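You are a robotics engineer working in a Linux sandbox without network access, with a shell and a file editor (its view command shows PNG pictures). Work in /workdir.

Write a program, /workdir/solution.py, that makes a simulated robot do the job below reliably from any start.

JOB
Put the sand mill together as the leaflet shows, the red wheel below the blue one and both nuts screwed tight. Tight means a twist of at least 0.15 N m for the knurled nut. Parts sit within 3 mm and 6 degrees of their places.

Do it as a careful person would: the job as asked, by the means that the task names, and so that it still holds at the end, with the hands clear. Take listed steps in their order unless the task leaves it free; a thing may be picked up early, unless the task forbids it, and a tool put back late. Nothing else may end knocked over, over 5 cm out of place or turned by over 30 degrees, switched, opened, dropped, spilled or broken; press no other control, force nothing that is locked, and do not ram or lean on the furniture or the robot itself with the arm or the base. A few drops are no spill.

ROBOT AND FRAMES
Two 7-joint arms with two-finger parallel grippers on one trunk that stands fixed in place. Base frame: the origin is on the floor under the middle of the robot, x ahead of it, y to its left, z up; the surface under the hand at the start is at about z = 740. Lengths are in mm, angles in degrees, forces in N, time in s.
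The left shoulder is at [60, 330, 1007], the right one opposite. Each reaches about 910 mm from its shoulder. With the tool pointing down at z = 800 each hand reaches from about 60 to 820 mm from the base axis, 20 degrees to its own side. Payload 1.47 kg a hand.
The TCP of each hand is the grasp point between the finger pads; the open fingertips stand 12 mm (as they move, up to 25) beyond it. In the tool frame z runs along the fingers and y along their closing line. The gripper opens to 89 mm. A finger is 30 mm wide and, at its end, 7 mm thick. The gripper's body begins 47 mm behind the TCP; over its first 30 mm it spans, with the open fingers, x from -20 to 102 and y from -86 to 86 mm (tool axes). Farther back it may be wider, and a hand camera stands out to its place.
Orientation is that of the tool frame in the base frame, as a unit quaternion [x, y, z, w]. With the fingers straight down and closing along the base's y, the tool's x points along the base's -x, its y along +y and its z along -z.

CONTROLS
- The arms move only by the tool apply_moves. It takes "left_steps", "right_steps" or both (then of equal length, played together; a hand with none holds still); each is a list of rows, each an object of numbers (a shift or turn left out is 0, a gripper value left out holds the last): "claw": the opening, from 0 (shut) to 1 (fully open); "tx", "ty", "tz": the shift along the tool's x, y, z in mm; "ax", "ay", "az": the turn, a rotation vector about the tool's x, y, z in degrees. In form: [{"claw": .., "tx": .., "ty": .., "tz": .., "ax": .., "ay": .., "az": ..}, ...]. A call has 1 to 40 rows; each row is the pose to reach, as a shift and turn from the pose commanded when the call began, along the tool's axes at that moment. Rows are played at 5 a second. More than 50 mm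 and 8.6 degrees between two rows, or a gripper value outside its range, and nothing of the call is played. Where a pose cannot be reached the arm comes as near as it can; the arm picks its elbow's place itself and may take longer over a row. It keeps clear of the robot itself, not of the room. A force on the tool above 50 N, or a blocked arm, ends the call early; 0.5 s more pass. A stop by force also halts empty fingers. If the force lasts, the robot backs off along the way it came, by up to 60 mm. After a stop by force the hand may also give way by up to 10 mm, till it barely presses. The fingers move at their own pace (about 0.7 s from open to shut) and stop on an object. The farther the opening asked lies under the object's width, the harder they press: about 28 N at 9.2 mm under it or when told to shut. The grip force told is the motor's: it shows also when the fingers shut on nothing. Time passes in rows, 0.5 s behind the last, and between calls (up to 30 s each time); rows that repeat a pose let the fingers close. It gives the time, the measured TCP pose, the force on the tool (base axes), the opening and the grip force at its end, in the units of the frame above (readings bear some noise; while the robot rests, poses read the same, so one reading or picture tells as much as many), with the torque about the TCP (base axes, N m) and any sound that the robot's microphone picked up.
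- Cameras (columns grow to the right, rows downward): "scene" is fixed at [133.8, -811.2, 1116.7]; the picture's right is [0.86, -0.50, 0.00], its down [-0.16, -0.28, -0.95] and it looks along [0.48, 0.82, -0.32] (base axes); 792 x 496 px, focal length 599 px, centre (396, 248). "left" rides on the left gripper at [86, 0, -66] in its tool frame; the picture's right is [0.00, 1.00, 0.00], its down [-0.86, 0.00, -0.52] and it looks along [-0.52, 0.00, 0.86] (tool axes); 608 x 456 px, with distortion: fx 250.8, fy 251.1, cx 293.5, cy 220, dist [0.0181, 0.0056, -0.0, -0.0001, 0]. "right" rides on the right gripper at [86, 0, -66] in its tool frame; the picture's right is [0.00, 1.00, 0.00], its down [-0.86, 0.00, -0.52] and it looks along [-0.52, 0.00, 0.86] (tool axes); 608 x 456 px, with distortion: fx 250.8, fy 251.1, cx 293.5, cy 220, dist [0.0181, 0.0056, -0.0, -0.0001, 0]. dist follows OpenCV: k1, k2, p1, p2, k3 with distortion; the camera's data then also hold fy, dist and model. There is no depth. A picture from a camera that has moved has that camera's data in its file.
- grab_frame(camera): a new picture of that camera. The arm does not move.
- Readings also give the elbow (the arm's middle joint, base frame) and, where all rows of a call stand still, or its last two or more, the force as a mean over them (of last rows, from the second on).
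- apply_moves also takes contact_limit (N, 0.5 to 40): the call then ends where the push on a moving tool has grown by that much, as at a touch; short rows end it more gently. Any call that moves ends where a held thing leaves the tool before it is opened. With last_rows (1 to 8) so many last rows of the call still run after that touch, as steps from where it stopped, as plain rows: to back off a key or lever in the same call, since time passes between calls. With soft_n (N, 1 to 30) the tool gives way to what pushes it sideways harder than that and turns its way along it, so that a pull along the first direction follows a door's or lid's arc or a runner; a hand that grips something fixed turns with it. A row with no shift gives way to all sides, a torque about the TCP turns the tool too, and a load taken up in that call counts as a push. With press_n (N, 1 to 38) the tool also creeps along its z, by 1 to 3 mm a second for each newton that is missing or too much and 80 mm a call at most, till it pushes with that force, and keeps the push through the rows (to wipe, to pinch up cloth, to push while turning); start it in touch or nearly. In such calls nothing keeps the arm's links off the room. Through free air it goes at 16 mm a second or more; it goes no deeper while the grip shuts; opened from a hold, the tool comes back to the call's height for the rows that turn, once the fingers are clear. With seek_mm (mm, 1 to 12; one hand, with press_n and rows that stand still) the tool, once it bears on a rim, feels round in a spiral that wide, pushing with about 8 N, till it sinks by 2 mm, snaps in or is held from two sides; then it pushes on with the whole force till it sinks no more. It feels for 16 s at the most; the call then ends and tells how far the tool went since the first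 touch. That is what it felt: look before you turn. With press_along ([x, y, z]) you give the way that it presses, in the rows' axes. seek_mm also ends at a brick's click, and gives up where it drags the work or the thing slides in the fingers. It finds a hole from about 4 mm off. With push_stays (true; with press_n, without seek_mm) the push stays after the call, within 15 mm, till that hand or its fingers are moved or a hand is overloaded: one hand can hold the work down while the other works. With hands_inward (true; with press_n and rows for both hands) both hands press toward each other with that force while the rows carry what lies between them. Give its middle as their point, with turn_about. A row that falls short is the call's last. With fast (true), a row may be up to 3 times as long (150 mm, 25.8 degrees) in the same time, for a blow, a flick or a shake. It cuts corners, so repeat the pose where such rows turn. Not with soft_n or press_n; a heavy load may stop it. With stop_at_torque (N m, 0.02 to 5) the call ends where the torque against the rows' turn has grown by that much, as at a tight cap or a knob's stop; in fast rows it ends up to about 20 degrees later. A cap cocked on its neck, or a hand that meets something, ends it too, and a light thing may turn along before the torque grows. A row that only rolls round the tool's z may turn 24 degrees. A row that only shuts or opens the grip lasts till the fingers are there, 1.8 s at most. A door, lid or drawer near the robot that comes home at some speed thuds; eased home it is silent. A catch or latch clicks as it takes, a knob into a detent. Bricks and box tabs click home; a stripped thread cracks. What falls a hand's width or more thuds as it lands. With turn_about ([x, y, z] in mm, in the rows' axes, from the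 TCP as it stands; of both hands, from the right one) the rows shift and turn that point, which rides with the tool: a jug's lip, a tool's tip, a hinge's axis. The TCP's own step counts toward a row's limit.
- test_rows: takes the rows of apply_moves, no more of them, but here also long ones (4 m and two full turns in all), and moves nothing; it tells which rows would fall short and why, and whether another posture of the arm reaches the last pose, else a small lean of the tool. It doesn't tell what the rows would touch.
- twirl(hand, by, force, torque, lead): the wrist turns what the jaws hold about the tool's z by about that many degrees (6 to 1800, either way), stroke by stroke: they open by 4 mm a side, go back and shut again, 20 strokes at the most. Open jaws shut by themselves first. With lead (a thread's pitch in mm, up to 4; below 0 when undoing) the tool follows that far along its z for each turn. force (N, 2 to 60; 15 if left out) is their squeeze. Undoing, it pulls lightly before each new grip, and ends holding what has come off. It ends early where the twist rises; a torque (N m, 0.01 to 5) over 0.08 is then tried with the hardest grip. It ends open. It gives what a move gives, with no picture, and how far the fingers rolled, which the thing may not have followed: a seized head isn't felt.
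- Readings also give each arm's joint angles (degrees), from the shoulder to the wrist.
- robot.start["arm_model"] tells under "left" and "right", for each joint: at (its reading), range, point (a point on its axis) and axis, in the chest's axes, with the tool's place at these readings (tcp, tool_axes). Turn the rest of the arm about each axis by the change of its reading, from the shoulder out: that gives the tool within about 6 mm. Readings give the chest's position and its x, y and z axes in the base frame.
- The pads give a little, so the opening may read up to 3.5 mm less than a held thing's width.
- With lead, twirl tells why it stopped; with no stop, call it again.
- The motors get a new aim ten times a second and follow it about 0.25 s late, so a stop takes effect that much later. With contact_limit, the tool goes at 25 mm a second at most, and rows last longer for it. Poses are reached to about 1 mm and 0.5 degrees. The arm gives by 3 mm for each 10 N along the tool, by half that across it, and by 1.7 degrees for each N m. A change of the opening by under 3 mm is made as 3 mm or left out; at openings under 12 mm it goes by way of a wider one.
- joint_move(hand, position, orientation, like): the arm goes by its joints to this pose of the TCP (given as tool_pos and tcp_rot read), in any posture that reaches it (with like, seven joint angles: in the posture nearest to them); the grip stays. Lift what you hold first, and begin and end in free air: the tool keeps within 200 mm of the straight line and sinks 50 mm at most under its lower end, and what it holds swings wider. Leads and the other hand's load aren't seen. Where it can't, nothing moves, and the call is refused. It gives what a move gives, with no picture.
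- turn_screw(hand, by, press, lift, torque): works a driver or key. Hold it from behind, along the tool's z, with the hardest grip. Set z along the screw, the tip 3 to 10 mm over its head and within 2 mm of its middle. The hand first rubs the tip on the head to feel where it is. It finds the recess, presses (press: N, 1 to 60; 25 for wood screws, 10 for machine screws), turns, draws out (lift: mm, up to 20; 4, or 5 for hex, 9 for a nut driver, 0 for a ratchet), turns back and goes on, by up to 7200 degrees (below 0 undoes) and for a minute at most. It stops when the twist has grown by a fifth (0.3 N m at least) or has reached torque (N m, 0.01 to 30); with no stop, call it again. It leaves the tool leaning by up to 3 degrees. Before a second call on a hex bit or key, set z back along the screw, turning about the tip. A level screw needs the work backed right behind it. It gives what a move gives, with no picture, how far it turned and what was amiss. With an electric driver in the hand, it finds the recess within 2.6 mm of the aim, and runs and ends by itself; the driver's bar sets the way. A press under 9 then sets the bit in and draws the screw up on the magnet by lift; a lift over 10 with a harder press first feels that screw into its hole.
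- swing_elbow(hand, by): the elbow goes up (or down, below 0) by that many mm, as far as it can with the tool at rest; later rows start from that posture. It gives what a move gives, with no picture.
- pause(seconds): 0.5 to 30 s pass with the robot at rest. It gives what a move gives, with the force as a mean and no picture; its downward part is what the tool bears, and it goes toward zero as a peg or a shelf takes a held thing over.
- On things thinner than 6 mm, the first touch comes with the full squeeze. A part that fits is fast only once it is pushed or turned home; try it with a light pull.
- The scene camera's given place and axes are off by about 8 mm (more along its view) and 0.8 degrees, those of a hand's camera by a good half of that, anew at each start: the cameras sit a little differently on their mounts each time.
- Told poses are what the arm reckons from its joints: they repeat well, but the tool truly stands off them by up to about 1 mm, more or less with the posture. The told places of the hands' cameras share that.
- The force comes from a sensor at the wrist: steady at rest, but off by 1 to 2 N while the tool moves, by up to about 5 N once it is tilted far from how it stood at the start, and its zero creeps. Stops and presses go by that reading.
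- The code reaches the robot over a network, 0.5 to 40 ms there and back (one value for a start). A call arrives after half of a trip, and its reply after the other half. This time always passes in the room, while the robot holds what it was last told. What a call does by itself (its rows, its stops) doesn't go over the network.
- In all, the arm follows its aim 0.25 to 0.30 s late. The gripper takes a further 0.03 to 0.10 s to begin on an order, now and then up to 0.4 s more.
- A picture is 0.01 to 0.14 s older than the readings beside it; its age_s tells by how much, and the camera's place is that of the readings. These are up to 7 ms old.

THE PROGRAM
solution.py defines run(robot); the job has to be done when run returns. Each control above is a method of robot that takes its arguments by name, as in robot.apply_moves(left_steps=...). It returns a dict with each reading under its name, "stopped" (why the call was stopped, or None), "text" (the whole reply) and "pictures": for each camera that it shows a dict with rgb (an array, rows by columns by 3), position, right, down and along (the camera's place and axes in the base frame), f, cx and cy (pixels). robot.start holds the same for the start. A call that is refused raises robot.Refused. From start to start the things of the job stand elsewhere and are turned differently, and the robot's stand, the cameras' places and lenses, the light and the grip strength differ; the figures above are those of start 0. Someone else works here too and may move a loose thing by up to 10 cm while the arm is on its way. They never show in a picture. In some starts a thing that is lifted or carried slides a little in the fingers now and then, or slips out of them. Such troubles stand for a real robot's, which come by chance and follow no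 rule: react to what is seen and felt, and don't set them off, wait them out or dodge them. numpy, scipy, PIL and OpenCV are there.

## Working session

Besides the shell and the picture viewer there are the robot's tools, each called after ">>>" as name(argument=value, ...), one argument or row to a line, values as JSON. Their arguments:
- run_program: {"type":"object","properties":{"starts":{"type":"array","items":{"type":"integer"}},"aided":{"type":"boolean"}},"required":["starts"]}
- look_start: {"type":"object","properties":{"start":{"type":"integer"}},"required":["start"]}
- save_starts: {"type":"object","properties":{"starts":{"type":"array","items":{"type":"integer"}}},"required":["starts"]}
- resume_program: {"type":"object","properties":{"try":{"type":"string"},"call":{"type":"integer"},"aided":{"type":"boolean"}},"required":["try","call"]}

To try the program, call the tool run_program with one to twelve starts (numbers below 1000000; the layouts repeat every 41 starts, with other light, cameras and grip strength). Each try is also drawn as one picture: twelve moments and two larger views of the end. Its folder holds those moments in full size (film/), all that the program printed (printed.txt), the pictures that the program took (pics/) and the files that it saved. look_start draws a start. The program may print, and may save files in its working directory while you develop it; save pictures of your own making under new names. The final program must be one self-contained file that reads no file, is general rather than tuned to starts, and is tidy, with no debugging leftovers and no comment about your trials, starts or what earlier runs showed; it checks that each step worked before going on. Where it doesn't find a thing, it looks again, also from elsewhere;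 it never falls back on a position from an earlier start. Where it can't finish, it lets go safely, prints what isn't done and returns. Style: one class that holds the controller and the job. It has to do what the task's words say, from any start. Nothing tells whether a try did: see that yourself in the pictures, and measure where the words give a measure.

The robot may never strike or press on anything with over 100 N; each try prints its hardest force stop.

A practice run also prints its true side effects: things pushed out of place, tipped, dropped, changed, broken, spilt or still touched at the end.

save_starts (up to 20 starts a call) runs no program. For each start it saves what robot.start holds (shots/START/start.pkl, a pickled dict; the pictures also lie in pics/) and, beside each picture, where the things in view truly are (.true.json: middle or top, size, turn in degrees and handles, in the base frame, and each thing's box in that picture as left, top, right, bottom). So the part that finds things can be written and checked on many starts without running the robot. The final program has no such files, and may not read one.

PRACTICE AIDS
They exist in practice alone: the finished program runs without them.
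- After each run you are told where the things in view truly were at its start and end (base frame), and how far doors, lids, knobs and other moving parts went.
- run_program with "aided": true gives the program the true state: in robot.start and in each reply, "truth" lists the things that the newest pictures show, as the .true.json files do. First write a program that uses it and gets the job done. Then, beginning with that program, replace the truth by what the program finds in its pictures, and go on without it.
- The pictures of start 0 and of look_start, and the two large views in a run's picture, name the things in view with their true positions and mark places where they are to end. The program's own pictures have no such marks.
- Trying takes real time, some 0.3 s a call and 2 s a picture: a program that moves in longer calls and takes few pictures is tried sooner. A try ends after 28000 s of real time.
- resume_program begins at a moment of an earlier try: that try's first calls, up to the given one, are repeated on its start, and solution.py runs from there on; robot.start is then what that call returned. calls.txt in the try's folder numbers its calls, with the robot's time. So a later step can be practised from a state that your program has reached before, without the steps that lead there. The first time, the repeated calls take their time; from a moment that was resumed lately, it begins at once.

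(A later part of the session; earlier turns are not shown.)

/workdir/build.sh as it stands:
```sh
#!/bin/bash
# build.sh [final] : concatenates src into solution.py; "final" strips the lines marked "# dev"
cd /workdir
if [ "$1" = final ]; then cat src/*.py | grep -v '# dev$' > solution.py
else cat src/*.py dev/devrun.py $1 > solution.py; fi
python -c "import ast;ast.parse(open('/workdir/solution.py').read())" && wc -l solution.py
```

```bash
cd /workdir && cat src/50_job.py
```

```text
# ---------------------------------------------------------------- the controller and the job

PARKED = (300, 500, 1090, -50)  # x, y, z and yaw of the left hand; the right hand's are mirrored
WAITING = (470, 380, 1130, -50)  # over the table, for a hand that holds a part
SURVEYS = (  # from where a hand looks over the table: at first, and if that isn't enough
    ((400, 400, 1070, -20), (540, 400, 1070, -70), (620, 220, 1070, -40), (590, 110, 1070, 20), (420, 130, 1070, 0)),
    ((340, 470, 1100, 70), (560, 500, 1060, 120), (630, 300, 1070, 180), (560, 30, 1070, 110), (350, 60, 1090, 150)))
SUPPORTS = (TABLE, TABLE + 18)  # the heights at which loose parts mostly rest
LEAD_IN = 5.0  # how far a nut sinks over its stud before the thread takes
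PITCH = 1.0
TIGHT = 0.25  # N m
OFFSETS = np.pad(np.r_[[(0, 0)], circle(1.8, count=5)], ((0, 0), (0, 1)))  # where a part is tried, round about its seat
PATIENCE = 10  # so many setbacks are borne for each part


def require(condition, trouble):
    if not condition:
        raise RuntimeError(trouble)


class SandMill:
    def __init__(self, robot):
        self.robot = robot
        self.state = dict(robot.start)
        self.kit = make_kit()
        self.arms = {hand: make_arm(robot.start, hand) for hand in HANDS}
        self.aim = {hand: self.tool(hand) for hand in HANDS}
        self.fix = {hand: np.zeros(6) for hand in HANDS}
        self.fixtures = [(shape(block((200, -900, TABLE), (1200, 900, 1010))), EYE)]  # until the table has been seen
        self.ground = None
        self.poses = {}
        self.seated = []
        self.held = None
        self.setbacks = 0

    def kind(self, name):
        return self.kit[name.split()[0]]

    def seat(self, name):
        return self.poses["base"] @ STEPS[name][0]

    def obstacles(self, *left_out):
        return self.fixtures + [(self.kind(name).form, T) for name, T in self.poses.items() if name not in left_out]

    def missing(self):
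        return [name for name in STEPS if name not in self.seated]

    def fast(self, name):
        """Whether a part can't have left its seat: it is screwed tight, or bears a part that is still in its own."""
        bears = any(name in STEPS[other][1] for other in self.seated)
        return name in self.seated and (self.kind(name).screwed or bears)

    def holds(self, hand):
        return bool(self.held) and self.held.hand == hand

    def free_hands(self):
        return [hand for hand in HANDS if not self.holds(hand)]

    def set_mill(self, T):
        self.poses["base"] = pose((*T[:2, 3], self.poses["base"][2, 3]), (0, 0, yaw_of(T)))
        self.poses.update({name: self.seat(name) for name in self.seated})

    # ------------------------------------------------------------ moving

    def call(self, control, **arguments):
        self.state.update(getattr(self.robot, control)(**arguments))
        log_call(self, control, arguments)  # dev
        held = self.held
        if held and self.opening(held.hand) < held.hold.width - 8:
            self.held, self.poses[held.name] = None, held.origin
            raise RuntimeError(f"the {held.name} has slipped out of the fingers")
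        return self.state["stopped"]

    def tool(self, hand):
        turn = Rotation.from_quat(self.state[hand + "_tcp_rot"]).as_rotvec(degrees=True)
        return pose(self.state[hand + "_tool_pos"], turn)

    def opening(self, hand):
        return float(np.clip(round(self.state[hand + "_grip_width"]), 0, FULLY_OPEN))

    def spot(self, hand, x, y, z, yaw):
        side = self.arms[hand].side
        return pose((x, side * y, z), (0, 0, side * yaw)) @ DOWN

    def play(self, hand, poses, opening=None, **options):
        """Leads a hand through the poses, one a row. Returns why it was stopped, if it was."""
        steps = inv(self.aim[hand]) @ np.array(poses)
        rows = [dict(zip(("tx", "ty", "tz", "ax", "ay", "az"), values))
                for values in np.c_[steps[:, :3, 3], turn_of(steps)].tolist()]
        if opening is not None:
            rows[0]["claw"] = float(np.clip(opening / FULLY_OPEN, 0, 1))
        stopped = self.call("apply_moves", **{hand + "_steps": rows}, **options)
        self.aim[hand] = poses[-1]
        log_miss(self, hand)  # dev
        if stopped or "press_n" in options or norm((self.tool(hand) - self.aim[hand])[:3, 3]) > 1.3:
            self.aim[hand] = self.tool(hand)
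        snap(self)  # dev
        return stopped

    def move(self, hand, goal, reach=12.0, **options):
        return self.play(hand, line(self.aim[hand], goal, reach), **options)

    def ease(self, hand, goal):
        """Like move, but slowly, on a way on which the hand and what it holds should touch nothing."""
        start = self.aim[hand]
        if self.move(hand, goal, 3, contact_limit=6):
            self.move(hand, start)
            raise RuntimeError(f"something is in the way of the {hand} hand")

    def press(self, hand, poses, force):
        """Leads a hand through the poses while it presses straight down."""
        self.play(hand, poses, press_n=force, press_along=(-self.aim[hand][2, :3]).tolist())

    def jaws(self, hand, opening):
        self.play(hand, [self.aim[hand]] * 2, opening)

    def swing(self, hand, goal, halvings=2):
        """Goes by the joints to a pose, into the posture that the plans are made for; if refused, in halves."""
        q = inverse(self.arms[hand], goal[None])[0][0]
        try:
            stopped = self.call("joint_move", hand=hand, position=goal[:3, 3].tolist(),
                                orientation=Rotation.from_matrix(goal[:3, :3]).as_quat().tolist(), like=q.tolist())
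        except self.robot.Refused:
            log("REFUSED", p6(goal), q, __import__("sys").exc_info()[1])  # dev
            require(halvings, f"the {hand} arm can't get there")
            for stop in (forward(self.arms[hand], (q + self.state[hand + "_joint angles"])[None] / 2)[0][0], goal):
                self.swing(hand, stop, halvings - 1)
            return
        self.aim[hand] = self.tool(hand) if stopped else goal
        log_miss(self, hand)  # dev
        require(not stopped, stopped)

    def go(self, hand, goal):
        """Takes a hand, with what it holds, round all things to a pose."""
        balls = gripper(self.opening(hand))
        if self.holds(hand):
            cloud = put(inv(self.held.hold.tool), self.kind(self.held.name).form.cloud)
            balls = np.vstack([balls, np.c_[cloud, np.ones(len(cloud))]])
        arm, q = self.arms[hand], self.state[hand + "_joint angles"]
        routes = (route(arm, self.aim[hand], q, goal, balls, self.obstacles(), *care)
                  for care in ((20, 0), (9, 0), (9, 60), (3, 0), (3, 100)))
        stops = next(filter(None, routes), None)
        require(stops, f"the {hand} hand has no free way")
        for stop in stops:
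            self.swing(hand, stop)

    def park(self, hand):
        spot = self.spot(hand, *WAITING if self.holds(hand) else PARKED)
        if norm((self.aim[hand] - spot)[:3, 3]) > 10:
            self.go(hand, spot)

    def travel(self, hand, goal):
        """Like go, once the other hand has made way."""
        self.park(HANDS[hand == HANDS[0]])
        self.go(hand, goal)

    def wake(self):
        for hand in HANDS:
            self.move(hand, shifted(self.aim[hand], UP * max(1100 - self.aim[hand][2, 3], 0)), 30, opening=FULLY_OPEN)
            self.park(hand)

    # ------------------------------------------------------------ looking

    def look(self, hand):
        picture = self.robot.grab_frame(camera=hand)["pictures"][hand]
        view = make_view(picture, hand, self.tool(hand)[:3, 3], self.opening(hand), self.fix[hand])
        log_view(self, picture, view)  # dev
        return view

    def survey(self, stops):
        """Pictures of the whole table."""
        views = []
        for hand in self.free_hands():
            for stop in stops:
                self.travel(hand, self.spot(hand, *stop))
                views.append(self.look(hand))
        return views

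    def study(self, hand, point, away, leans=(0, -20, 20)):
        """Pictures of a point from up to three sides, with the tool so far away."""
        arm, poses = self.arms[hand], aimed(point, away, leans)
        q, strain = inverse(arm, poses)
        usable = (strain < 0.6) & (room(arm, q, gripper(self.opening(hand)), self.obstacles()).min(1) > 20)
        poses, rolls, views = poses[usable], q[usable, 6], []
        chosen = {np.abs(rolls - roll).argmin() for roll in (-120, 0, 120) if len(poses)}
        for k in sorted(chosen, key=lambda k: -arm.side * rolls[k]):
            self.travel(hand, poses[k])
            views.append(self.look(hand))
        return views

    def adjust(self, hand, views, guesses, stages):
        """Finds how a hand's camera sits on its mount. Returns the best of several guesses at the things in view."""
        views = [view for view in views if view.hand == hand]
        self.fix[hand], poses = best(calibrate(guess, views, self.fix[hand], stages) for guess in guesses)[0]
        for view in views:
            set_camera(view, self.fix[hand])
        log("adjust", hand, self.fix[hand], [p6(T) for T in poses[:1]])  # dev
        return poses

    def find_scene(self, views):
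        """Finds the base, the sides in their rack and the leaflet, and sets the cameras right. Tells if it did."""
        base, rack = self.kit["base"], self.kit["rack"]
        for hand in HANDS:
            self.adjust(hand, views, [[]], (20,) + COARSE + FINE)
        B, sure = search(base, views, [], TABLE)
        log("found base", sure)  # dev
        if sure < 0.15:
            return False
        for hand in HANDS:
            B, = self.adjust(hand, views, [[(base, B @ turn)] for turn in spun((0, 90, 180, 270))], COARSE + FINE)
        R, sure = search(rack, views, [(base.form, B)], TABLE)
        log("found rack", sure)  # dev
        if sure < 0.25:
            return False
        for hand in HANDS:
            B, R = self.adjust(hand, views, [[(base, B), (rack, R)]], FINE)
        fixtures = [(form, R) for form in make_fixtures()]
        leaflet = find_leaflet(views, fixtures + [(base.form, B), (rack.form, R)])
        if leaflet:
            self.fixtures = fixtures + [leaflet]
            self.poses = {"base": B, "side 1": R @ RACK_SLOTS[0], "side 2": R @ RACK_SLOTS[1]}
        return bool(leaflet)

    def lost(self):
        return [name for name in SOUGHT if name not in self.poses and not (self.held and self.held.name == name)]

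    def find_parts(self, views):
        """Seeks the lost parts, and from near by those that don't show plainly. Tells if all are then known."""
        doubtful = {}
        for name in self.lost():
            T, sure = best(search(self.kind(name), views, self.obstacles(), support) for support in SUPPORTS)
            log("found", name, T is not None and p6(T), sure)  # dev
            if sure > 0.65:
                self.poses[name] = T
            else:
                doubtful[name] = (T, sure)
        for name, found in doubtful.items():
            kind, others = self.kind(name), self.obstacles()
            T, sure = best([found, search(kind, views, others, None)])
            log("rough", name, T is not None and p6(T), sure)  # dev
            if sure > 0.1:
                self.poses[name] = T
                point = middle_of(kind, T)
                close = views + [view for hand in self.free_hands() for view in self.study(hand, point, 120)]
                T, sure = best([judge(kind, T, close, others)]
                               + [search(kind, close, others, support) for support in SUPPORTS + (None,)])
                log("close", name, T is not None and p6(T), sure)  # dev
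                del self.poses[name]
            if sure > 0.25:
                self.poses[name] = T
        return not self.lost()

    def explore(self):
        views = []
        for stops in SURVEYS:
            views += self.survey(stops)
            if (self.poses or self.find_scene(views)) and self.find_parts(views):
                break
        require(self.poses, "the base, the sides or the leaflet can't be made out")
        covered = np.vstack([put(T, form.cloud)[:, :2] for form, T in self.obstacles()])
        self.ground = cv2.convexHull(covered.astype(np.float32))
        for hand in HANDS[::-1]:
            views += self.study(hand, self.poses["base"][:3, 3], 105)
            self.poses["base"], = self.adjust(hand, views, [[(self.kit["base"], self.poses["base"])]], FINE)
        require(self.sight_mill(views[-3:]), "the base doesn't show plainly")

    def sight_mill(self, views, hiding=(), bare=False):
        """Sets the mill's pose by what the views show of it, or of its bare base. Tells if it is near where it was."""
        start, names = self.poses["base"], ["base"] + ([] if bare else self.seated)
        pairs = [(name, view, self.obstacles(name) + list(hiding)) for name in names for view in views]

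        def sights(x):
            moved = start @ pose(x[:3], x[3:]) @ inv(start)
            return [(self.kind(name), moved @ self.poses[name], view, view.pose, others)
                    for name, view, others in pairs]

        x, share = fit(sights, (5, 5, 0.3, 0.05, 0.05, 3), FINE)
        if share < 0.8:
            x, share = best([(x, share), fit(sights, (15, 15, 0.3, 0.05, 0.05, 10), COARSE + FINE)])
        log("  mill", x, share)  # dev
        if share > 0.5:
            self.set_mill(start @ pose(x[:3], x[3:]))
        return share > 0.5

    def sight_seat(self, name, view, hiding):
        """The pose of a part's seat, going by the parts that bear it."""
        require(self.sight_mill([view], hiding), "the mill isn't where it was")
        seat, shifts = self.seat(name), []
        for bearer in STEPS[name][1]:
            others = self.obstacles(bearer) + hiding
            T, share = refine(self.kind(bearer), self.poses[bearer], [view], others, SEATED, FINE)
            log("  bearer", bearer, (T @ inv(self.poses[bearer]) @ seat - seat)[:3, 3], share)  # dev
            if share > 0.6:
                shifts.append((T @ inv(self.poses[bearer]) @ seat - seat)[:3, 3])
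        return shifted(seat, np.mean(shifts or [0], 0))

    def sight_grip(self, view):
        """Sets the hold to how the part sits between the pads in a view. Returns the part's shape and pose."""
        kind, hold = self.kind(self.held.name), self.held.hold
        sags = np.outer(range(0, 41, 4), view.tool[:3, :3] @ (view.tool[2, :3] * (-1, 0, -1)))
        T = follow(kind, view.tool @ inv(hold.tool), [view], [], GRIPPED, SLID, view.tool, sags)[0]
        log("  grip", p6(inv(view.tool) @ T @ hold.tool))  # dev
        hold.tool = inv(T) @ view.tool
        return kind.form, T

    def sight_seated(self, name, views, leeway=1):
        """Tells whether a part shows in its seat; if not, its pose is set to where it seems to be."""
        kind, seat = self.kind(name), self.seat(name)
< truncated lines 309-362 >
...-------------- handling

    def way_for(self, name, aside):
        """The next leg of a part's way to its seat or, given shapes `aside`, to a place away from them; or None."""
        kind, others = self.kind(name), self.obstacles(name)
        start = self.aim[self.held.hand] @ inv(self.held.hold.tool) if self.held else self.poses[name]
        seat, leg = self.seat(name) if aside is None else None, None
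        for rests in ([], kind.rests[:1], kind.rests)[seat is None:]:
            if leg is None or leg.effort > 16:
                stops = table_stops(kind, rests, self.ground, others + (aside or []))
                leg = plan(self.arms, kind, start, seat, stops, others, self.held, min(self.setbacks, 3))
        leg and log("plan", name, leg.hand, leg.effort, p6(leg.start @ leg.hold.tool), p6(leg.end @ leg.hold.tool), leg.seated)  # dev
        return leg

    def shove(self, name):
        """Draws a part toward free space, under the tips of shut fingers."""
        points, others = put(self.poses[name], self.kind(name).form.cloud), self.obstacles(name)
        shift, top = escape(points, others, self.ground), points[:, 2].max()
        poses = aimed((*points.mean(0)[:2], top), fingertip(0), (0, -20, 20, -40, 40))
        poses = shifted(poses, 13 * np.sign(poses[:, 2, :1].round(2)) * poses[:, :3, 0])  # their lower corner touches
        cost = np.array([sum(toil(self.arms[hand], shifted(poses, by), 0, others) for by in (0, shift, 40 * UP))
                         for hand in HANDS]) + (angle_between(poses[:, :3, 2], -UP) / 35) ** 2
        require(np.isfinite(cost.min()), f"no hand gets at the {name}")
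        side, k = divmod(cost.argmin(), len(poses))
        hand = HANDS[side]
        log("shove", name, hand, shift, p6(poses[k]))  # dev
        self.jaws(hand, 0)
        self.travel(hand, raised(poses[k], 40))
        self.move(hand, raised(poses[k], -min(top - TABLE - 6, 25)), 2, contact_limit=3)
        self.press(hand, line(self.aim[hand], shifted(self.aim[hand], shift), 3), 3)
        self.move(hand, raised(self.aim[hand], 40))
        self.jaws(hand, FULLY_OPEN)
        del self.poses[name]

    def grasp(self, name, leg):
        """Shuts a hand on a part. Tells if it did; it doesn't if the part shows too far from where the leg begins."""
        hand, hold = leg.hand, leg.hold
        self.jaws(hand, hold.open)
        self.travel(hand, leg.start @ hold.tool @ standoff(hold, False))
        view = self.look(hand)
        T, share = follow(self.kind(name), leg.start, [view], self.obstacles(name), NEAR, NEAR)
        log("  sight", p6(T)[:3] - p6(leg.start)[:3], turn_of(T @ inv(leg.start)), share)  # dev
        require(share > 0.55, f"the {name} isn't where it was")
        self.poses[name] = T = right_way_up(T, view) if self.kind(name).screwed else T
        if norm((T - leg.start)[:3, 3]) > 6:
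            return False
        self.move(hand, T @ hold.tool @ standoff(hold, False))
        self.ease(hand, T @ hold.tool)
        self.jaws(hand, hold.width - 11)
        if abs(self.state[hand + "_grip_width"] - hold.width) > 3:
            self.let_go(hand, hold)
            raise RuntimeError(f"the {name} isn't between the pads")
        return True

    def let_go(self, hand, hold):
        self.jaws(hand, hold.open)
        goal = self.aim[hand] @ standoff(hold, True)
        for _ in range(2):
            if norm((goal - self.aim[hand])[:3, 3]) > 2:
                self.move(hand, goal)

    def take(self, name, leg):
        """Grasps and lifts a part. One that stays behind in the fingers is let go where it was."""
        hand, entry = leg.hand, self.kind(name).entry
        if self.grasp(name, leg):
            origin = self.poses.pop(name)
            self.held = Record(name=name, hand=hand, hold=variant(leg.hold), origin=origin, setbacks=0)
            stopped = self.move(hand, raised(self.aim[hand], entry + LIFT))
            require(not stopped, stopped)
            rise = (self.sight_grip(self.look(hand))[1] - origin)[2, 3]
            if rise < entry + 3:
                self.move(hand, raised(self.aim[hand], -rise), 2, contact_limit=4)
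                self.release(origin)

    def release(self, T):
        """Lets go of the held part, which has the pose T."""
        held, self.held = self.held, None
        self.poses[held.name] = T
        self.let_go(held.hand, held.hold)

    def set_down(self, leg):
        hand, hold = leg.hand, self.held.hold
        self.travel(hand, raised(leg.end @ hold.tool, LIFT))
        self.sight_grip(self.look(hand))
        self.ease(hand, raised(leg.end @ hold.tool, 12))
        self.move(hand, raised(leg.end @ hold.tool, -4), 2, contact_limit=4)
        self.release(leg.end)

    def abandon(self):
        """Lowers the held part onto whatever is under it, and lets go."""
        hand = self.held.hand
        self.move(hand, raised(self.aim[hand], TABLE - self.aim[hand][2, 3]), contact_limit=4)
        self.release(self.tool(hand) @ inv(self.held.hold.tool))

    def line_up(self, twin):
        """Brings the held part by sight to just over its seat. Returns the seat, or None if the part has slid."""
        name, hand, hold = self.held.name, self.held.hand, self.held.hold
        before = hold.tool
        for _ in range(4):
            view = self.look(hand)
            seat = self.sight_seat(name, view, [self.sight_grip(view)]) @ twin
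            if apart(before, hold.tool) > 3:
                return None
            over = raised(seat @ hold.tool, self.kind(name).entry + 7)
            miss = (view.tool - over)[:3, 3]
            log("  off", -miss, turn_of(over @ inv(view.tool)))  # dev
            if norm(miss) < 2:
                return seat
            self.ease(hand, raised(over, max(miss[2], 0) * (norm(miss * LEVEL) > 5)))
        raise RuntimeError(f"the {name} can't be lined up with its seat")

    def short_of(self, goal):
        """How far the held part stands above a pose. Unless that is next to nothing, a look tells if it has slid."""
        hand, hold = self.held.hand, self.held.hold
        if abs((self.tool(hand) - goal @ hold.tool)[2, 3]) > 1.5:
            self.sight_grip(self.look(hand))
        log("  short", (self.tool(hand) - goal @ hold.tool)[:3, 3])  # dev
        return (self.tool(hand) @ inv(hold.tool) - goal)[2, 3]

    def tip_in(self, seat):
        """Dips a corner of the held tub into the recess, draws it into the recess's own corner and rights the tub.

        Tells if the tub is then far enough in to be let go.
        """
        hand, over = self.held.hand, raised(seat, self.kit["tub"].entry + 2)
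        dipped, drawn, righted = (tipped(over, *by) @ self.held.hold.tool for by in ((-4, 5), (5, 5), (5, 0)))
        way = [*line(dipped, drawn, 0.9), *line(drawn, righted, swing=0.6)]
        self.move(hand, dipped)
        self.press(hand, [dipped] * 6 + way + [righted] * 5, 4)
        return self.short_of(seat) < 2.2

    def lower(self, seat):
        """Lowers the held part into a seat, a nut till its thread takes. Tells if it is far enough in to be let go."""
        hand, kind = self.held.hand, self.kind(self.held.name)
        goal = raised(seat, (kind.entry - LEAD_IN) * kind.screwed)
        home = goal @ self.held.hold.tool
        for height in (4, 2.5, 4, 2.5, 4, 2.5):
            offset = (self.aim[hand] - home - 0.7 * (self.tool(hand) - home))[:3, 3] * LEVEL
            self.ease(hand, shifted(seat @ self.held.hold.tool, offset + (kind.entry + height) * UP))
            log("  lag", (self.tool(hand) - home)[:2, 3])  # dev
            if norm((self.tool(hand) - home)[:2, 3]) < 0.35:
                break
        self.move(hand, raised(self.aim[hand], (home - self.aim[hand])[2, 3] - 4), 3, contact_limit=6)
        if self.short_of(goal) <= 2.2:
            return True
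        self.press(hand, [shifted(self.aim[hand], step) for step in spiral(2.5)], 6)
        return self.short_of(goal) < (3.2 if kind.screwed else max(2.2, kind.entry - 5))

    def twirl(self, hand, way, **options):
        """Turns a nut on (way 1) or off (way -1) till that ends by itself. Returns why it did, and the turns made."""
        turns = 0
        for _ in range(5):
            stopped = self.call("twirl", hand=hand, by=1800 * way, lead=PITCH * way, **options)
            self.aim[hand] = self.tool(hand)
            turns += abs(self.state["fingers rolled"]) / 360
            if stopped:
                break
        return stopped or "", turns

    def screw(self):
        """Screws the held nut tight. If it jams before it is down, or takes no thread, it is undone and held again."""
        hand, hold = self.held.hand, self.held.hold
        stopped, turns = self.twirl(hand, 1, force=15, torque=TIGHT)
        log("  turns", turns, stopped)  # dev
        if "torque asked for" in stopped and turns * PITCH > 0.6 * (self.kit["nut"].entry - LEAD_IN):
            return True
        self.twirl(hand, -1, force=40)
        self.jaws(hand, hold.width - 11)
        return False

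    def mount(self, leg):
        """Puts the held part into its seat."""
        name, hand, hold = self.held.name, self.held.hand, self.held.hold
        kind, twin = self.kind(name), inv(self.seat(name)) @ leg.end
        insert = self.tip_in if name == "tub" else self.lower
        self.travel(hand, raised(leg.end @ hold.tool, kind.entry + LIFT))
        for offset in OFFSETS:
            seat = self.line_up(twin)
            if seat is None:
                return
            over = self.aim[hand]
            if insert(shifted(seat, offset)) and (not kind.screwed or self.screw()):
                self.release(seat)
                if not kind.screwed:
                    self.confirm(name, hand)
                self.seated.append(name)
                self.setbacks = 0
                return
            self.move(hand, raised(self.aim[hand], (over - self.aim[hand])[2, 3] + 4))
        raise RuntimeError(f"the {name} doesn't go home")

    def carry(self, name, aside=None):
        """Does the next step of a part's way to its seat or, given shapes `aside`, to a free place away from them."""
        require(self.held or name in self.poses, f"the {name} can't be found")
        leg = self.way_for(name, aside)
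        if leg is None:
            if not self.held and apart(self.poses[name], self.seat(name)) > 10 and not self.way_for(name, []):
                self.shove(name)
            raise RuntimeError(f"no hand could bring the {name} to its place")
        if not self.held:
            self.take(name, leg)
        elif leg.seated:
            self.mount(leg)
        else:
            self.set_down(leg)

    def put_away(self):
        self.carry(self.held.name, [])

    def fetch_base(self):
        """Draws the base nearer if its seats are out of reach, clearing its way first. Tells if it had to."""
        base, B = self.kit["base"], self.poses["base"]
        if strain_at(self.arms, self.kit, B[None])[0] < 1:
            return False
        loose = {name: (self.kind(name).form, T) for name, T in self.poses.items() if name != "base"}
        shift = workplace(self.arms, self.kit, B, self.ground, self.fixtures, loose.values())
        require(shift is not None, "there is no place for the base within reach")
        log("shift", shift)  # dev
        for name, thing in loose.items():
            if brushes(base, B, shift, [thing]):
                aside = [(base.form, shifted(B, share * shift)) for share in (0.5, 1)]
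                self.carry(name, aside)
                if self.held:
                    self.carry(name, aside)
                return True
        leg = plan(self.arms, base, B, None, [shifted(B, shift)], self.obstacles("base"), None, min(self.setbacks, 3))
        require(leg, "no hand reaches the base")
        if self.grasp("base", leg):
            start = self.aim[leg.hand]
            self.move(leg.hand, shifted(start, shift + UP), 8, contact_limit=20)
            self.set_mill(shifted(self.poses["base"], (self.aim[leg.hand] - start)[:3, 3]))
            self.let_go(leg.hand, leg.hold)
            require(self.sight_mill([self.look(leg.hand)]), "the base hasn't followed the hand")
        return True

    # ------------------------------------------------------------ the job

    def inspect(self):
        """Looks at the finished mill from several sides; a part that is plainly out of its seat counts as loose."""
        point = put(self.poses["base"], (0, 0, 130))
        hand = min(HANDS, key=lambda hand: norm(point - self.arms[hand].points[0]))
        views = self.study(hand, point, 170, (50, -50, 35, -35))
        require(self.sight_mill(views), "the mill isn't where it was")
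        for name in reversed(STEPS):
            near = showing(self.kind(name), self.seat(name), views, self.obstacles(name), least=0.5)
            if near and not self.fast(name) and not self.sight_seated(name, near, leeway=2):
                self.seated.remove(name)
        require(not self.missing(), "a part has come out of its seat")

    def advance(self):
        """Does the next thing that is to be done. Tells whether there is more."""
        if not self.missing():
            self.inspect()
            return False
        if self.ground is None:
            self.wake()
            self.explore()
        elif self.held and self.held.setbacks > 1:
            self.put_away()
        elif self.held:
            self.carry(self.held.name)
        elif self.seated or not self.fetch_base():
            self.carry(self.missing()[0])
        return True

    def recover(self):
        """Lets the arms come to rest after a setback, and looks at everything anew."""
        self.call("pause", seconds=0.5)
        self.aim = {hand: self.tool(hand) for hand in HANDS}
        if self.ground is not None:
            self.review()

    def attempt(self, *actions):
        """Does the actions in turn. Returns the last one's result, or None as soon as one meets with trouble."""
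        try:
            return [action() for action in actions][-1]
        except (RuntimeError, self.robot.Refused) as trouble:
            print("Setback:", trouble)
            log("SETBACK", trouble)  # dev
            self.setbacks += 1
            if self.held:
                self.held.setbacks += 1

    def build(self):
        more = True
        for _ in range(12 * len(STEPS)):
            more = self.attempt(self.advance) if more else self.attempt(self.recover, self.advance)
            if more is False or self.setbacks >= PATIENCE:
                break
        for action in (self.put_away, self.abandon):
            if self.held:
                self.attempt(action)
        for hand in HANDS:
            self.attempt(partial(self.park, hand))
        missing = self.missing()
        print("Not in place: " + ", ".join(missing) if missing else "The sand mill is built, and both nuts are tight.")


def run(robot):
    SandMill(robot).build()
```

```bash
cd /workdir && sed -n 300,365p src/50_job.py
```

```text
        sags = np.outer(range(0, 41, 4), view.tool[:3, :3] @ (view.tool[2, :3] * (-1, 0, -1)))
        T = follow(kind, view.tool @ inv(hold.tool), [view], [], GRIPPED, SLID, view.tool, sags)[0]
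        log("  grip", p6(inv(view.tool) @ T @ hold.tool))  # dev
        hold.tool = inv(T) @ view.tool
        return kind.form, T

    def sight_seated(self, name, views, leeway=1):
        """Tells whether a part shows in its seat; if not, its pose is set to where it seems to be."""
        kind, seat = self.kind(name), self.seat(name)
        T, share = follow(kind, seat, views, self.obstacles(name), COCKED, LOOSE)
        shift = norm(middle_of(kind, T) - middle_of(kind, seat))
        turn = angle_between(T[:3, 2], seat[:3, 2]) if kind.round else norm(turn_of(T @ inv(seat)))
        log("  placed", name, middle_of(kind, T) - middle_of(kind, seat), turn, share)  # dev
        sits = share > 0.5 and shift < 3 * leeway and turn < 4 * leeway
        self.poses[name] = seat if sits else T
        return sits

    def confirm(self, name, hand):
        """Makes sure that the part just put in sits in its seat: at a glance, or else from several sides."""
        views = [self.look(hand)]
        if not (self.sight_mill(views) and self.sight_seated(name, views)):
            views = self.study(hand, middle_of(self.kind(name), self.seat(name)), 110)
            require(self.sight_mill(views), "the mill isn't where it was")
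            require(self.sight_seated(name, views), f"the {name} doesn't sit right")

    def find_mill(self, views):
        """Finds the mill anew, wherever it stands."""
        base, before = self.kit["base"], self.poses["base"]
        B, _ = search(base, views, self.fixtures, TABLE)
        if B is not None:
            near = showing(base, B, views, self.fixtures)
            self.set_mill(best(refine(base, B @ turn, near, [], FLAT) for turn in spun((0, 90, 180, 270)))[0])
            if self.sight_mill(near, bare=True):
                return True
        self.set_mill(before)
        return False

    def recheck(self, name, views):
        """Forgets where a part is if the views show that it has gone."""
        kind, others, seated = self.kind(name), self.obstacles(name), name in self.seated
        near = showing(kind, self.poses[name], views, others, least=0.5 if seated else 0.15)
        T, share = refine(kind, self.poses[name], near, others, SEATED if seated else NEAR, FINE)
        log("review", name, len(near), share, sureness(kind, T, share, near, others))  # dev
        if near and (share < 0.3 if seated else share < 0.6 or sureness(kind, T, share, near, others) < 0.2):
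            del self.poses[name]
            self.seated = [other for other in self.seated if other != name]
        elif not seated:
            self.poses[name] = T

    def review(self):
        """Looks over the table again, till the mill and all loose parts are found."""
        views = []
        for stops in SURVEYS:
            views += self.survey(stops)
            near = showing(self.kit["base"], self.poses["base"], views, self.fixtures)
            if self.sight_mill(near) or self.sight_mill(near, bare=True) or self.find_mill(views):
                for name in reversed(STEPS):
                    if name in self.poses and not self.fast(name):
                        self.recheck(name, views)
                if self.find_parts(views):
                    return

    # ------------------------------------------------------------ handling

    def way_for(self, name, aside):
        """The next leg of a part's way to its seat or, given shapes `aside`, to a place away from them; or None."""
```

```bash
cd /workdir && for d in runs/03[3-6]_start*; do echo -n "$d: "; grep -A1 -E "twirl" $d/log.txt | grep -E "TEXT" | sed -E "s/.*fingers rolled: ([0-9.]+)', 'strokes: ([0-9]+)'(.*)/\1(\2)/" | tr '\n' ' '; echo -n " | "; awk '/turns /{f=1} f&&/  mill \[/{print $0; f=0}' $d/log.txt | sed -E 's/ +/ /g' | tr '\n' ' '; echo; done
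```

```text
runs/033_start11: 990.0(7) 930.0(6) 238.0(4) 1000.0(7) 910.0(6) 249.0(4)  |  mill [-0.53 -0.07 -0.2 0.01 0.01 0.02] 0.86  mill [-0.04 0.62 -0.39 0.02 -0.04 -0.16] 0.84 
runs/033_start13: 980.0(6) 910.0(6) 284.0(4) 1170.0(7) 900.0(6) 133.0(3)  |  mill [-5.82 -5.34 -0.43 0.02 0.02 -7.33] 0.82  mill [-0.24 0.11 -0.16 0.03 0.01 0.49] 0.84 
runs/033_start2: 1200.0(7) 890.0(6) 85.0(3) 1140.0(7) 890.0(6) 109.0(3)  |  mill [-0.44 -2.12 -0.23 0.04 -0.02 -1.25] 0.67  mill [ 0.79 0.23 -0.22 0.03 -0.02 0.01] 0.81 
runs/033_start21: 1200.0(7) 900.0(6) 182.0(4) 1150.0(7) 900.0(6) 108.0(3)  |  mill [ 1.39 -1.14 -0.06 0.03 -0.03 0.24] 0.87  mill [ 0.42 -0.45 -0.12 0.04 -0.01 -0.13] 0.92 
runs/033_start24: 1210.0(7) 890.0(6) 85.0(3) 1090.0(7) 900.0(6) 133.0(3)  |  mill [ 0.03 -0.12 -0.09 0.03 -0.01 -1.13] 0.82  mill [-0.47 1. -0.15 -0.02 0.01 -0. ] 0.92 
runs/033_start3: 1080.0(7) 900.0(6) 182.0(4) 1090.0(7) 900.0(6) 131.0(3)  |  mill [ 0.06 0.57 -0.22 0.04 0.03 -0.54] 0.88  mill [ 1.09 0.68 -0.07 0.02 0. 0.13] 0.84 
runs/033_start39: 1210.0(7) 952.0(8) 1100.0(7) 900.0(6) 153.0(3)  |  mill [-0.74 -0.38 -0.14 -0. 0. 0.39] 0.87  mill [-6.22 3.84 -0.35 -0.02 0.02 -6.54] 0.8 
runs/033_start5: 1160.0(7) 900.0(6) 109.0(3) 920.0(6) 910.0(6) 299.0(4)  |  mill [-0.1 0.04 -0.25 0.04 0.04 0.33] 0.9  mill [ 0.44 -0.47 -0.15 0.03 -0.01 0.01] 0.9 
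runs/033_start7: 960.0(6) 920.0(6) 283.0(4) 1140.0(7) 900.0(6) 132.0(3)  |  mill [-0.3 0.45 -0.26 0.04 0. -1.12] 0.89  mill [-0.06 0.01 -0.26 0.03 -0.03 -0.16] 0.81 
runs/033_start8: 920.0(6) 910.0(6) 314.0(4) 1040.0(7) 900.0(6) 231.0(4)  |  mill [ 0.05 -0.04 -0.15 0.04 0.01 0.16] 0.86  mill [ 0.67 0.45 -0.35 0.04 0.04 0.01] 0.83 
runs/034_start123: 950.0(6) 900.0(6) 309.0(4) 1130.0(7) 890.0(6) 132.0(3)  |  mill [ 0.03 0.14 -0.24 0.03 -0.01 0.58] 0.91  mill [ 0.54 0.32 -0.41 0.01 0.01 -0. ] 0.8 
runs/034_start124: 1040.0(7) 900.0(6) 232.0(4) 1110.0(7) 900.0(6) 132.0(3)  |  mill [-0.86 -0.6 -0.22 0.03 -0.03 0.3 ] 0.83  mill [ 0.74 0.32 -0.42 -0.01 0.01 -0.13] 0.8 
runs/034_start126: 1080.0(7) 900.0(6) 159.0(3) 1090.0(7) 900.0(6) 182.0(4)  |  mill [ 0.09 0.36 -0.27 0.05 0.04 -0.01] 0.88  mill [-0.05 -0.09 -0.25 0.06 0.03 0.08] 0.79 
runs/034_start129: 910.0(6) 900.0(6) 363.0(5) 1100.0(7) 890.0(6) 132.0(3)  |  mill [-0.52 0.31 -0.11 0.01 -0. 0.6 ] 0.9  mill [ 1.35 0.74 -0.09 -0. -0. 0.37] 0.81 
runs/034_start132: 1180.0(7) 900.0(6) 84.0(3) 930.0(6) 900.0(6) 320.0(4)  |  mill [ 0.2 0.68 0.14 0.04 -0.02 0. ] 0.63  mill [-0.46 0.63 0.05 0. -0. 0.25] 0.74 
runs/034_start133: 940.0(6) 900.0(6) 309.0(4) 1170.0(7) 910.0(6) 84.0(3)  |  mill [-0.47 1.17 0. 0.03 0.02 -0.31] 0.91  mill [ 0.13 0.39 -0.05 -0.01 0.02 -0.17] 0.88 
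runs/034_start135: 1050.0(7) 900.0(6) 222.0(4) 1040.0(7) 900.0(6) 233.0(4)  |  mill [ 0.25 -0.47 -0.11 0.03 0.01 0.49] 0.86  mill [ 0.37 0.01 -0.38 0.03 0.05 -0.19] 0.92 
runs/034_start137: 1050.0(7) 890.0(6) 232.0(4) 1040.0(7) 900.0(6) 232.0(4)  |  mill [ 0.37 0.36 -0.25 0.06 -0.05 0.06] 0.91  mill [-3.93 4.27 -0.98 0.02 -0.01 -4.79] 0.91 
runs/034_start138: 930.0(6) 900.0(6) 300.0(4) 990.0(7) 910.0(6) 284.0(4)  |  mill [-0.85 0.95 -0.1 0.02 0.02 -0.24] 0.86  mill [ 0.47 -0.86 -0.29 0.03 0.03 0.27] 0.88 
runs/034_start139: 1080.0(7) 900.0(6) 196.0(4) 1080.0(7) 890.0(6) 183.0(4)  |  mill [ 0.65 -0.18 -0.29 0.03 -0.01 0.09] 0.66  mill [ 1.18 0.15 -0.59 0.04 0.01 -0.08] 0.81 
runs/035_start125:  | 
runs/035_start127: 1140.0(7) 900.0(6) 133.0(3) 1030.0(7) 900.0(6) 232.0(4)  |  mill [-0.27 0.05 -0.13 0. 0.02 0.49] 0.91  mill [ 0.14 -0.54 -0.13 0.06 -0. -0.52] 0.81 
runs/035_start128: 920.0(6) 1080.0(7) 133.0(3) 1110.0(7) 900.0(6) 133.0(3)  |  mill [ 0.15 0.08 0.26 -0. -0.05 0.14] 0.86  mill [ 0.23 0.23 -0.16 0.03 0.03 0.29] 0.86 
runs/035_start130: 1080.0(7) 890.0(6) 206.0(4) 1140.0(7) 900.0(6) 108.0(3)  |  mill [-1.54 -2.03 -0.01 0.03 -0.02 -2.71] 0.88  mill [ 0.2 0.46 -0.26 0.04 0.04 -0.08] 0.89 
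runs/035_start131: 920.0(6) 910.0(6) 309.0(4) 1040.0(7) 900.0(6) 242.0(5)  |  mill [ 0.06 -1.73 0.08 -0.01 0.02 0.16] 0.85  mill [ 0.4 -0.23 -0.13 0.03 0.03 -0.17] 0.9 
runs/035_start134: 1180.0(7) 920.0(6) 62.0(3) 1190.0(7) 900.0(6) 84.0(3)  |  mill [-0.06 -0.24 0. 0.04 0.02 0.2 ] 0.81  mill [-0.13 0.06 -0.15 0.03 0.03 0.08] 0.85 
runs/035_start136: 980.0(6) 910.0(6) 290.0(4) 990.0(7) 910.0(6) 258.0(4)  |  mill [-0.14 0.08 0.07 0.02 0.03 0.13] 0.95  mill [ 0.64 0.12 -0.18 0.02 0.01 -0.74] 0.9 
runs/035_start140: 1020.0(7) 900.0(6) 256.0(4) 1190.0(7) 900.0(6) 83.0(3)  |  mill [-2.18 -5.08 -0.04 0.01 -0.01 -5.41] 0.75  mill [-0.31 0.17 -0.39 0.04 -0.02 -0.59] 0.89 
runs/035_start141: 970.0(6) 910.0(6) 288.0(4) 1090.0(7) 890.0(6) 183.0(4)  |  mill [ 2.12 3.52 -0.35 0.04 0.02 0.53] 0.75  mill [-0.23 0.12 -0.29 0.04 -0.02 -2.38] 0.79 
runs/035_start142: 1140.0(7) 900.0(6) 131.0(3) 950.0(6) 900.0(6) 308.0(4)  |  mill [-0.45 -0.18 -0.05 0.02 -0.03 -0.14] 0.92  mill [ 0.75 0.36 -0.24 0.04 -0.02 0.16] 0.89 
runs/035_start143: 1170.0(7) 900.0(6) 109.0(3) 970.0(6) 910.0(6) 284.0(4)  |  mill [ 0.35 0.25 -0.11 0.04 0.03 -0.34] 0.77  mill [-0.28 0.06 -0.38 0.04 0.05 -0.22] 0.77 
runs/035_start144: 1210.0(7) 920.0(6) 40.0(2) 1030.0(7) 910.0(6) 205.0(4)  |  mill [-0.18 0. -0.25 0. 0.01 0.83] 0.91  mill [ 0.15 0.16 -0.37 -0. -0.01 -0.42] 0.82 
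runs/036_start145: 1000.0(7) 900.0(6) 265.0(4) 1200.0(7) 890.0(6) 85.0(3)  |  mill [-0.03 -0.24 -0.27 0.03 -0.02 0.27] 0.8  mill [ -6.38 8.83 -0.28 0.04 0.03 -12.01] 0.8 
runs/036_start146: 1190.0(7) 900.0(6) 82.0(3) 940.0(6) 900.0(6) 308.0(4)  |  mill [-1.75 -4.47 -0.11 0.03 0.04 -3.91] 0.85  mill [ 0.04 -0.32 -0.33 0.04 0.02 0.05] 0.78 
runs/036_start147: 1090.0(7) 900.0(6) 183.0(4) 1090.0(7) 900.0(6) 182.0(4)  |  mill [-0.16 -0.16 0.18 0.04 -0.03 -0.1 ] 0.77  mill [ 0.25 1.11 -0.31 -0.02 -0.02 0.14] 0.78 
runs/036_start148: 1040.0(7) 900.0(6) 233.0(4) 1030.0(7) 900.0(6) 207.0(4)  |  mill [ 0.67 -0.08 -0.27 0.05 -0. 0.6 ] 0.7  mill [ 0.28 0.91 -0.41 0.04 -0.01 0.28] 0.84 
runs/036_start149: 920.0(6) 900.0(6) 363.0(5) 930.0(6) 890.0(6) 310.0(4)  |  mill [-0.34 0.44 -0.22 0.01 -0.02 0.38] 0.89  mill [-1.8 0.83 -0.15 0.02 -0.03 -1.95] 0.89 
runs/036_start150: 920.0(6) 900.0(6) 327.0(4) 990.0(7) 900.0(6) 258.0(4)  |  mill [-1.38 -2.43 -0.15 0.03 -0.03 -4.39] 0.63  mill [ 0.08 1.5 -0.15 0.02 -0.01 0.12] 0.76 
runs/036_start151: 1030.0(7) 900.0(6) 258.0(4) 1100.0(7) 900.0(6) 133.0(3)  |  mill [-0.44 -0.51 0.19 0.01 0.02 -0.02] 0.92  mill [ 0.19 1.37 -0.18 0.01 -0.01 0.03] 0.87 
runs/036_start152: 1130.0(7) 900.0(6) 127.0(3) 940.0(6) 910.0(6) 309.0(4)  |  mill [-0.3 -0.51 -0.18 0.02 0.02 0.8 ] 0.84  mill [ 0.61 0.5 -0.15 0.03 0.01 -0.38] 0.88 
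runs/036_start153: 1050.0(7) 900.0(6) 206.0(4) 1060.0(7) 900.0(6) 195.0(4)  |  mill [ 0.45 0.14 -0.34 0.01 0.04 0.62] 0.84  mill [ 0.51 -0.41 -0.31 0.02 0. -0.58] 0.75 
runs/036_start154: 1060.0(7) 900.0(6) 208.0(4) 1070.0(7) 900.0(6) 208.0(4)  |  mill [-0.03 0.06 0.1 0.05 0.02 0.05] 0.9  mill [ 0.1 0. -0.22 0.05 0.02 -0.39] 0.81 
runs/036_start155: 1190.0(7) 900.0(6) 108.0(3) 1100.0(7) 890.0(6) 131.0(3)  |  mill [ -4.11 -10.22 -0.04 -0. -0. -12.47] 0.24  mill [-0.7 0.4 -0.24 -0.01 -0.01 0.14] 0.75 
runs/036_start156: 1160.0(7) 900.0(6) 113.0(3) 970.0(6) 900.0(6) 307.0(4)  |  mill [-0.1 -0.54 0.12 0. -0.01 0.15] 0.87  mill [-5.11 5.89 -0.12 0.02 0. -8.81] 0.74 
```

```bash
cd /workdir && ./build.sh final && awk 'length>120' solution.py | wc -l; grep -n -E "log\(|log_|snap\(|# dev|open\(|pickle|truth" solution.py; python3 -m pyflakes solution.py 2>/dev/null; sed -n 1,140p solution.py
```

```text
1815 solution.py
0
"""Puts the sand mill together as its leaflet shows.

Lengths are in mm and angles in degrees. A pose is a 4 x 4 matrix. The mill's own frame has its origin
in the middle of the base's top, x along the axles, y from the low end of the sides to the tall one.
"""
from functools import lru_cache, partial
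from itertools import combinations
from types import SimpleNamespace as Record

import cv2
import numpy as np
from scipy.linalg import block_diag
from scipy.ndimage import gaussian_filter, gaussian_filter1d, maximum_filter
from scipy.sparse.csgraph import dijkstra
from scipy.spatial.transform import Rotation

HANDS = ("left", "right")
TABLE = 740.0
EYE = np.eye(4)
UP = np.array([0.0, 0.0, 1.0])
LEVEL = 1 - UP


def variant(record, **changes):
    return Record(**{**vars(record), **changes})


def best(pairs):
    """Of pairs of a thing and its worth, the worthiest."""
    return max(pairs, key=lambda pair: pair[1])


# ---------------------------------------------------------------- poses

def pose(place=(0, 0, 0), turn=(0, 0, 0)):
    """The pose with this origin, turned by this rotation vector."""
    T = np.eye(4)
    T[:3, :3] = Rotation.from_rotvec(np.array(turn, float), degrees=True).as_matrix()
    T[:3, 3] = place
    return T


def frame(place, axes):
    """The pose with this origin and these three axes."""
    return pose(place, Rotation.from_matrix(np.transpose(axes)).as_rotvec(degrees=True))


def rot_x(angle):
    return pose(turn=(angle, 0, 0))


def rot_y(angle):
    return pose(turn=(0, angle, 0))


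def rot_z(angle):
    return pose(turn=(0, 0, angle))


def spun(angles):
    return np.array([rot_z(angle) for angle in angles])


def inv(T):
    return np.linalg.inv(T)


def put(T, points):
    return np.asarray(points, float) @ T[:3, :3].T + T[:3, 3]


def shifted(T, by):
    """T moved by a vector of the outer frame."""
    T = T.copy()
    T[..., :3, 3] += by
    return T


def raised(T, by):
    return shifted(T, by * UP)


def turn_of(T):
    return Rotation.from_matrix(T[..., :3, :3]).as_rotvec(degrees=True)


def yaw_of(T):
    return np.degrees(np.arctan2(T[1, 0], T[0, 0]))


def norm(v):
    return np.linalg.norm(v, axis=-1)


def unit(v):
    return v / np.maximum(norm(v), 1e-9)[..., None]


def angle_between(a, b):
    return np.degrees(np.arccos(np.clip(np.sum(unit(a) * unit(b), -1), -1, 1)))


def apart(A, B):
    """The distance or the angle between two poses, whichever is the greater number."""
    return max(norm((A - B)[:3, 3]), norm(turn_of(inv(A) @ B)))


def nudged(T, x, pivot):
    """T shifted by x[:3] along the axes of the frame `pivot` and turned by x[3:] about them."""
    return pivot @ pose(x[:3], x[3:]) @ inv(pivot) @ T


def backed(T, by):
    """A tool's pose drawn back along its fingers."""
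    return T @ pose((0, 0, -by))


# ---------------------------------------------------------------- shapes

GRAIN = 0.25
FIELD_RIM = 25.0


def oblong(width, length, corner=0.0, at=(0, 0)):
    """Outline of a rectangle with round corners."""
    arc = np.radians(np.linspace(0, 90, 7) if corner else [0.0])
    points = [np.c_[sx * (width / 2 - corner) + corner * np.cos(arc + k * np.pi / 2),
                    sy * (length / 2 - corner) + corner * np.sin(arc + k * np.pi / 2)]
              for k, (sx, sy) in enumerate(((1, 1), (-1, 1), (-1, -1), (1, -1)))]
    return np.vstack(points) + at


def circle(radius, at=(0, 0), count=24):
    angles = np.arange(count) * 2 * np.pi / count
    return radius * np.c_[np.cos(angles), np.sin(angles)] + at


def edge_samples(a, b, left, right, crease):
    """Points along the edges a-b: place, direction, normals of the two faces, length, whether it is a drawn crease."""
    length = norm(b - a)
```

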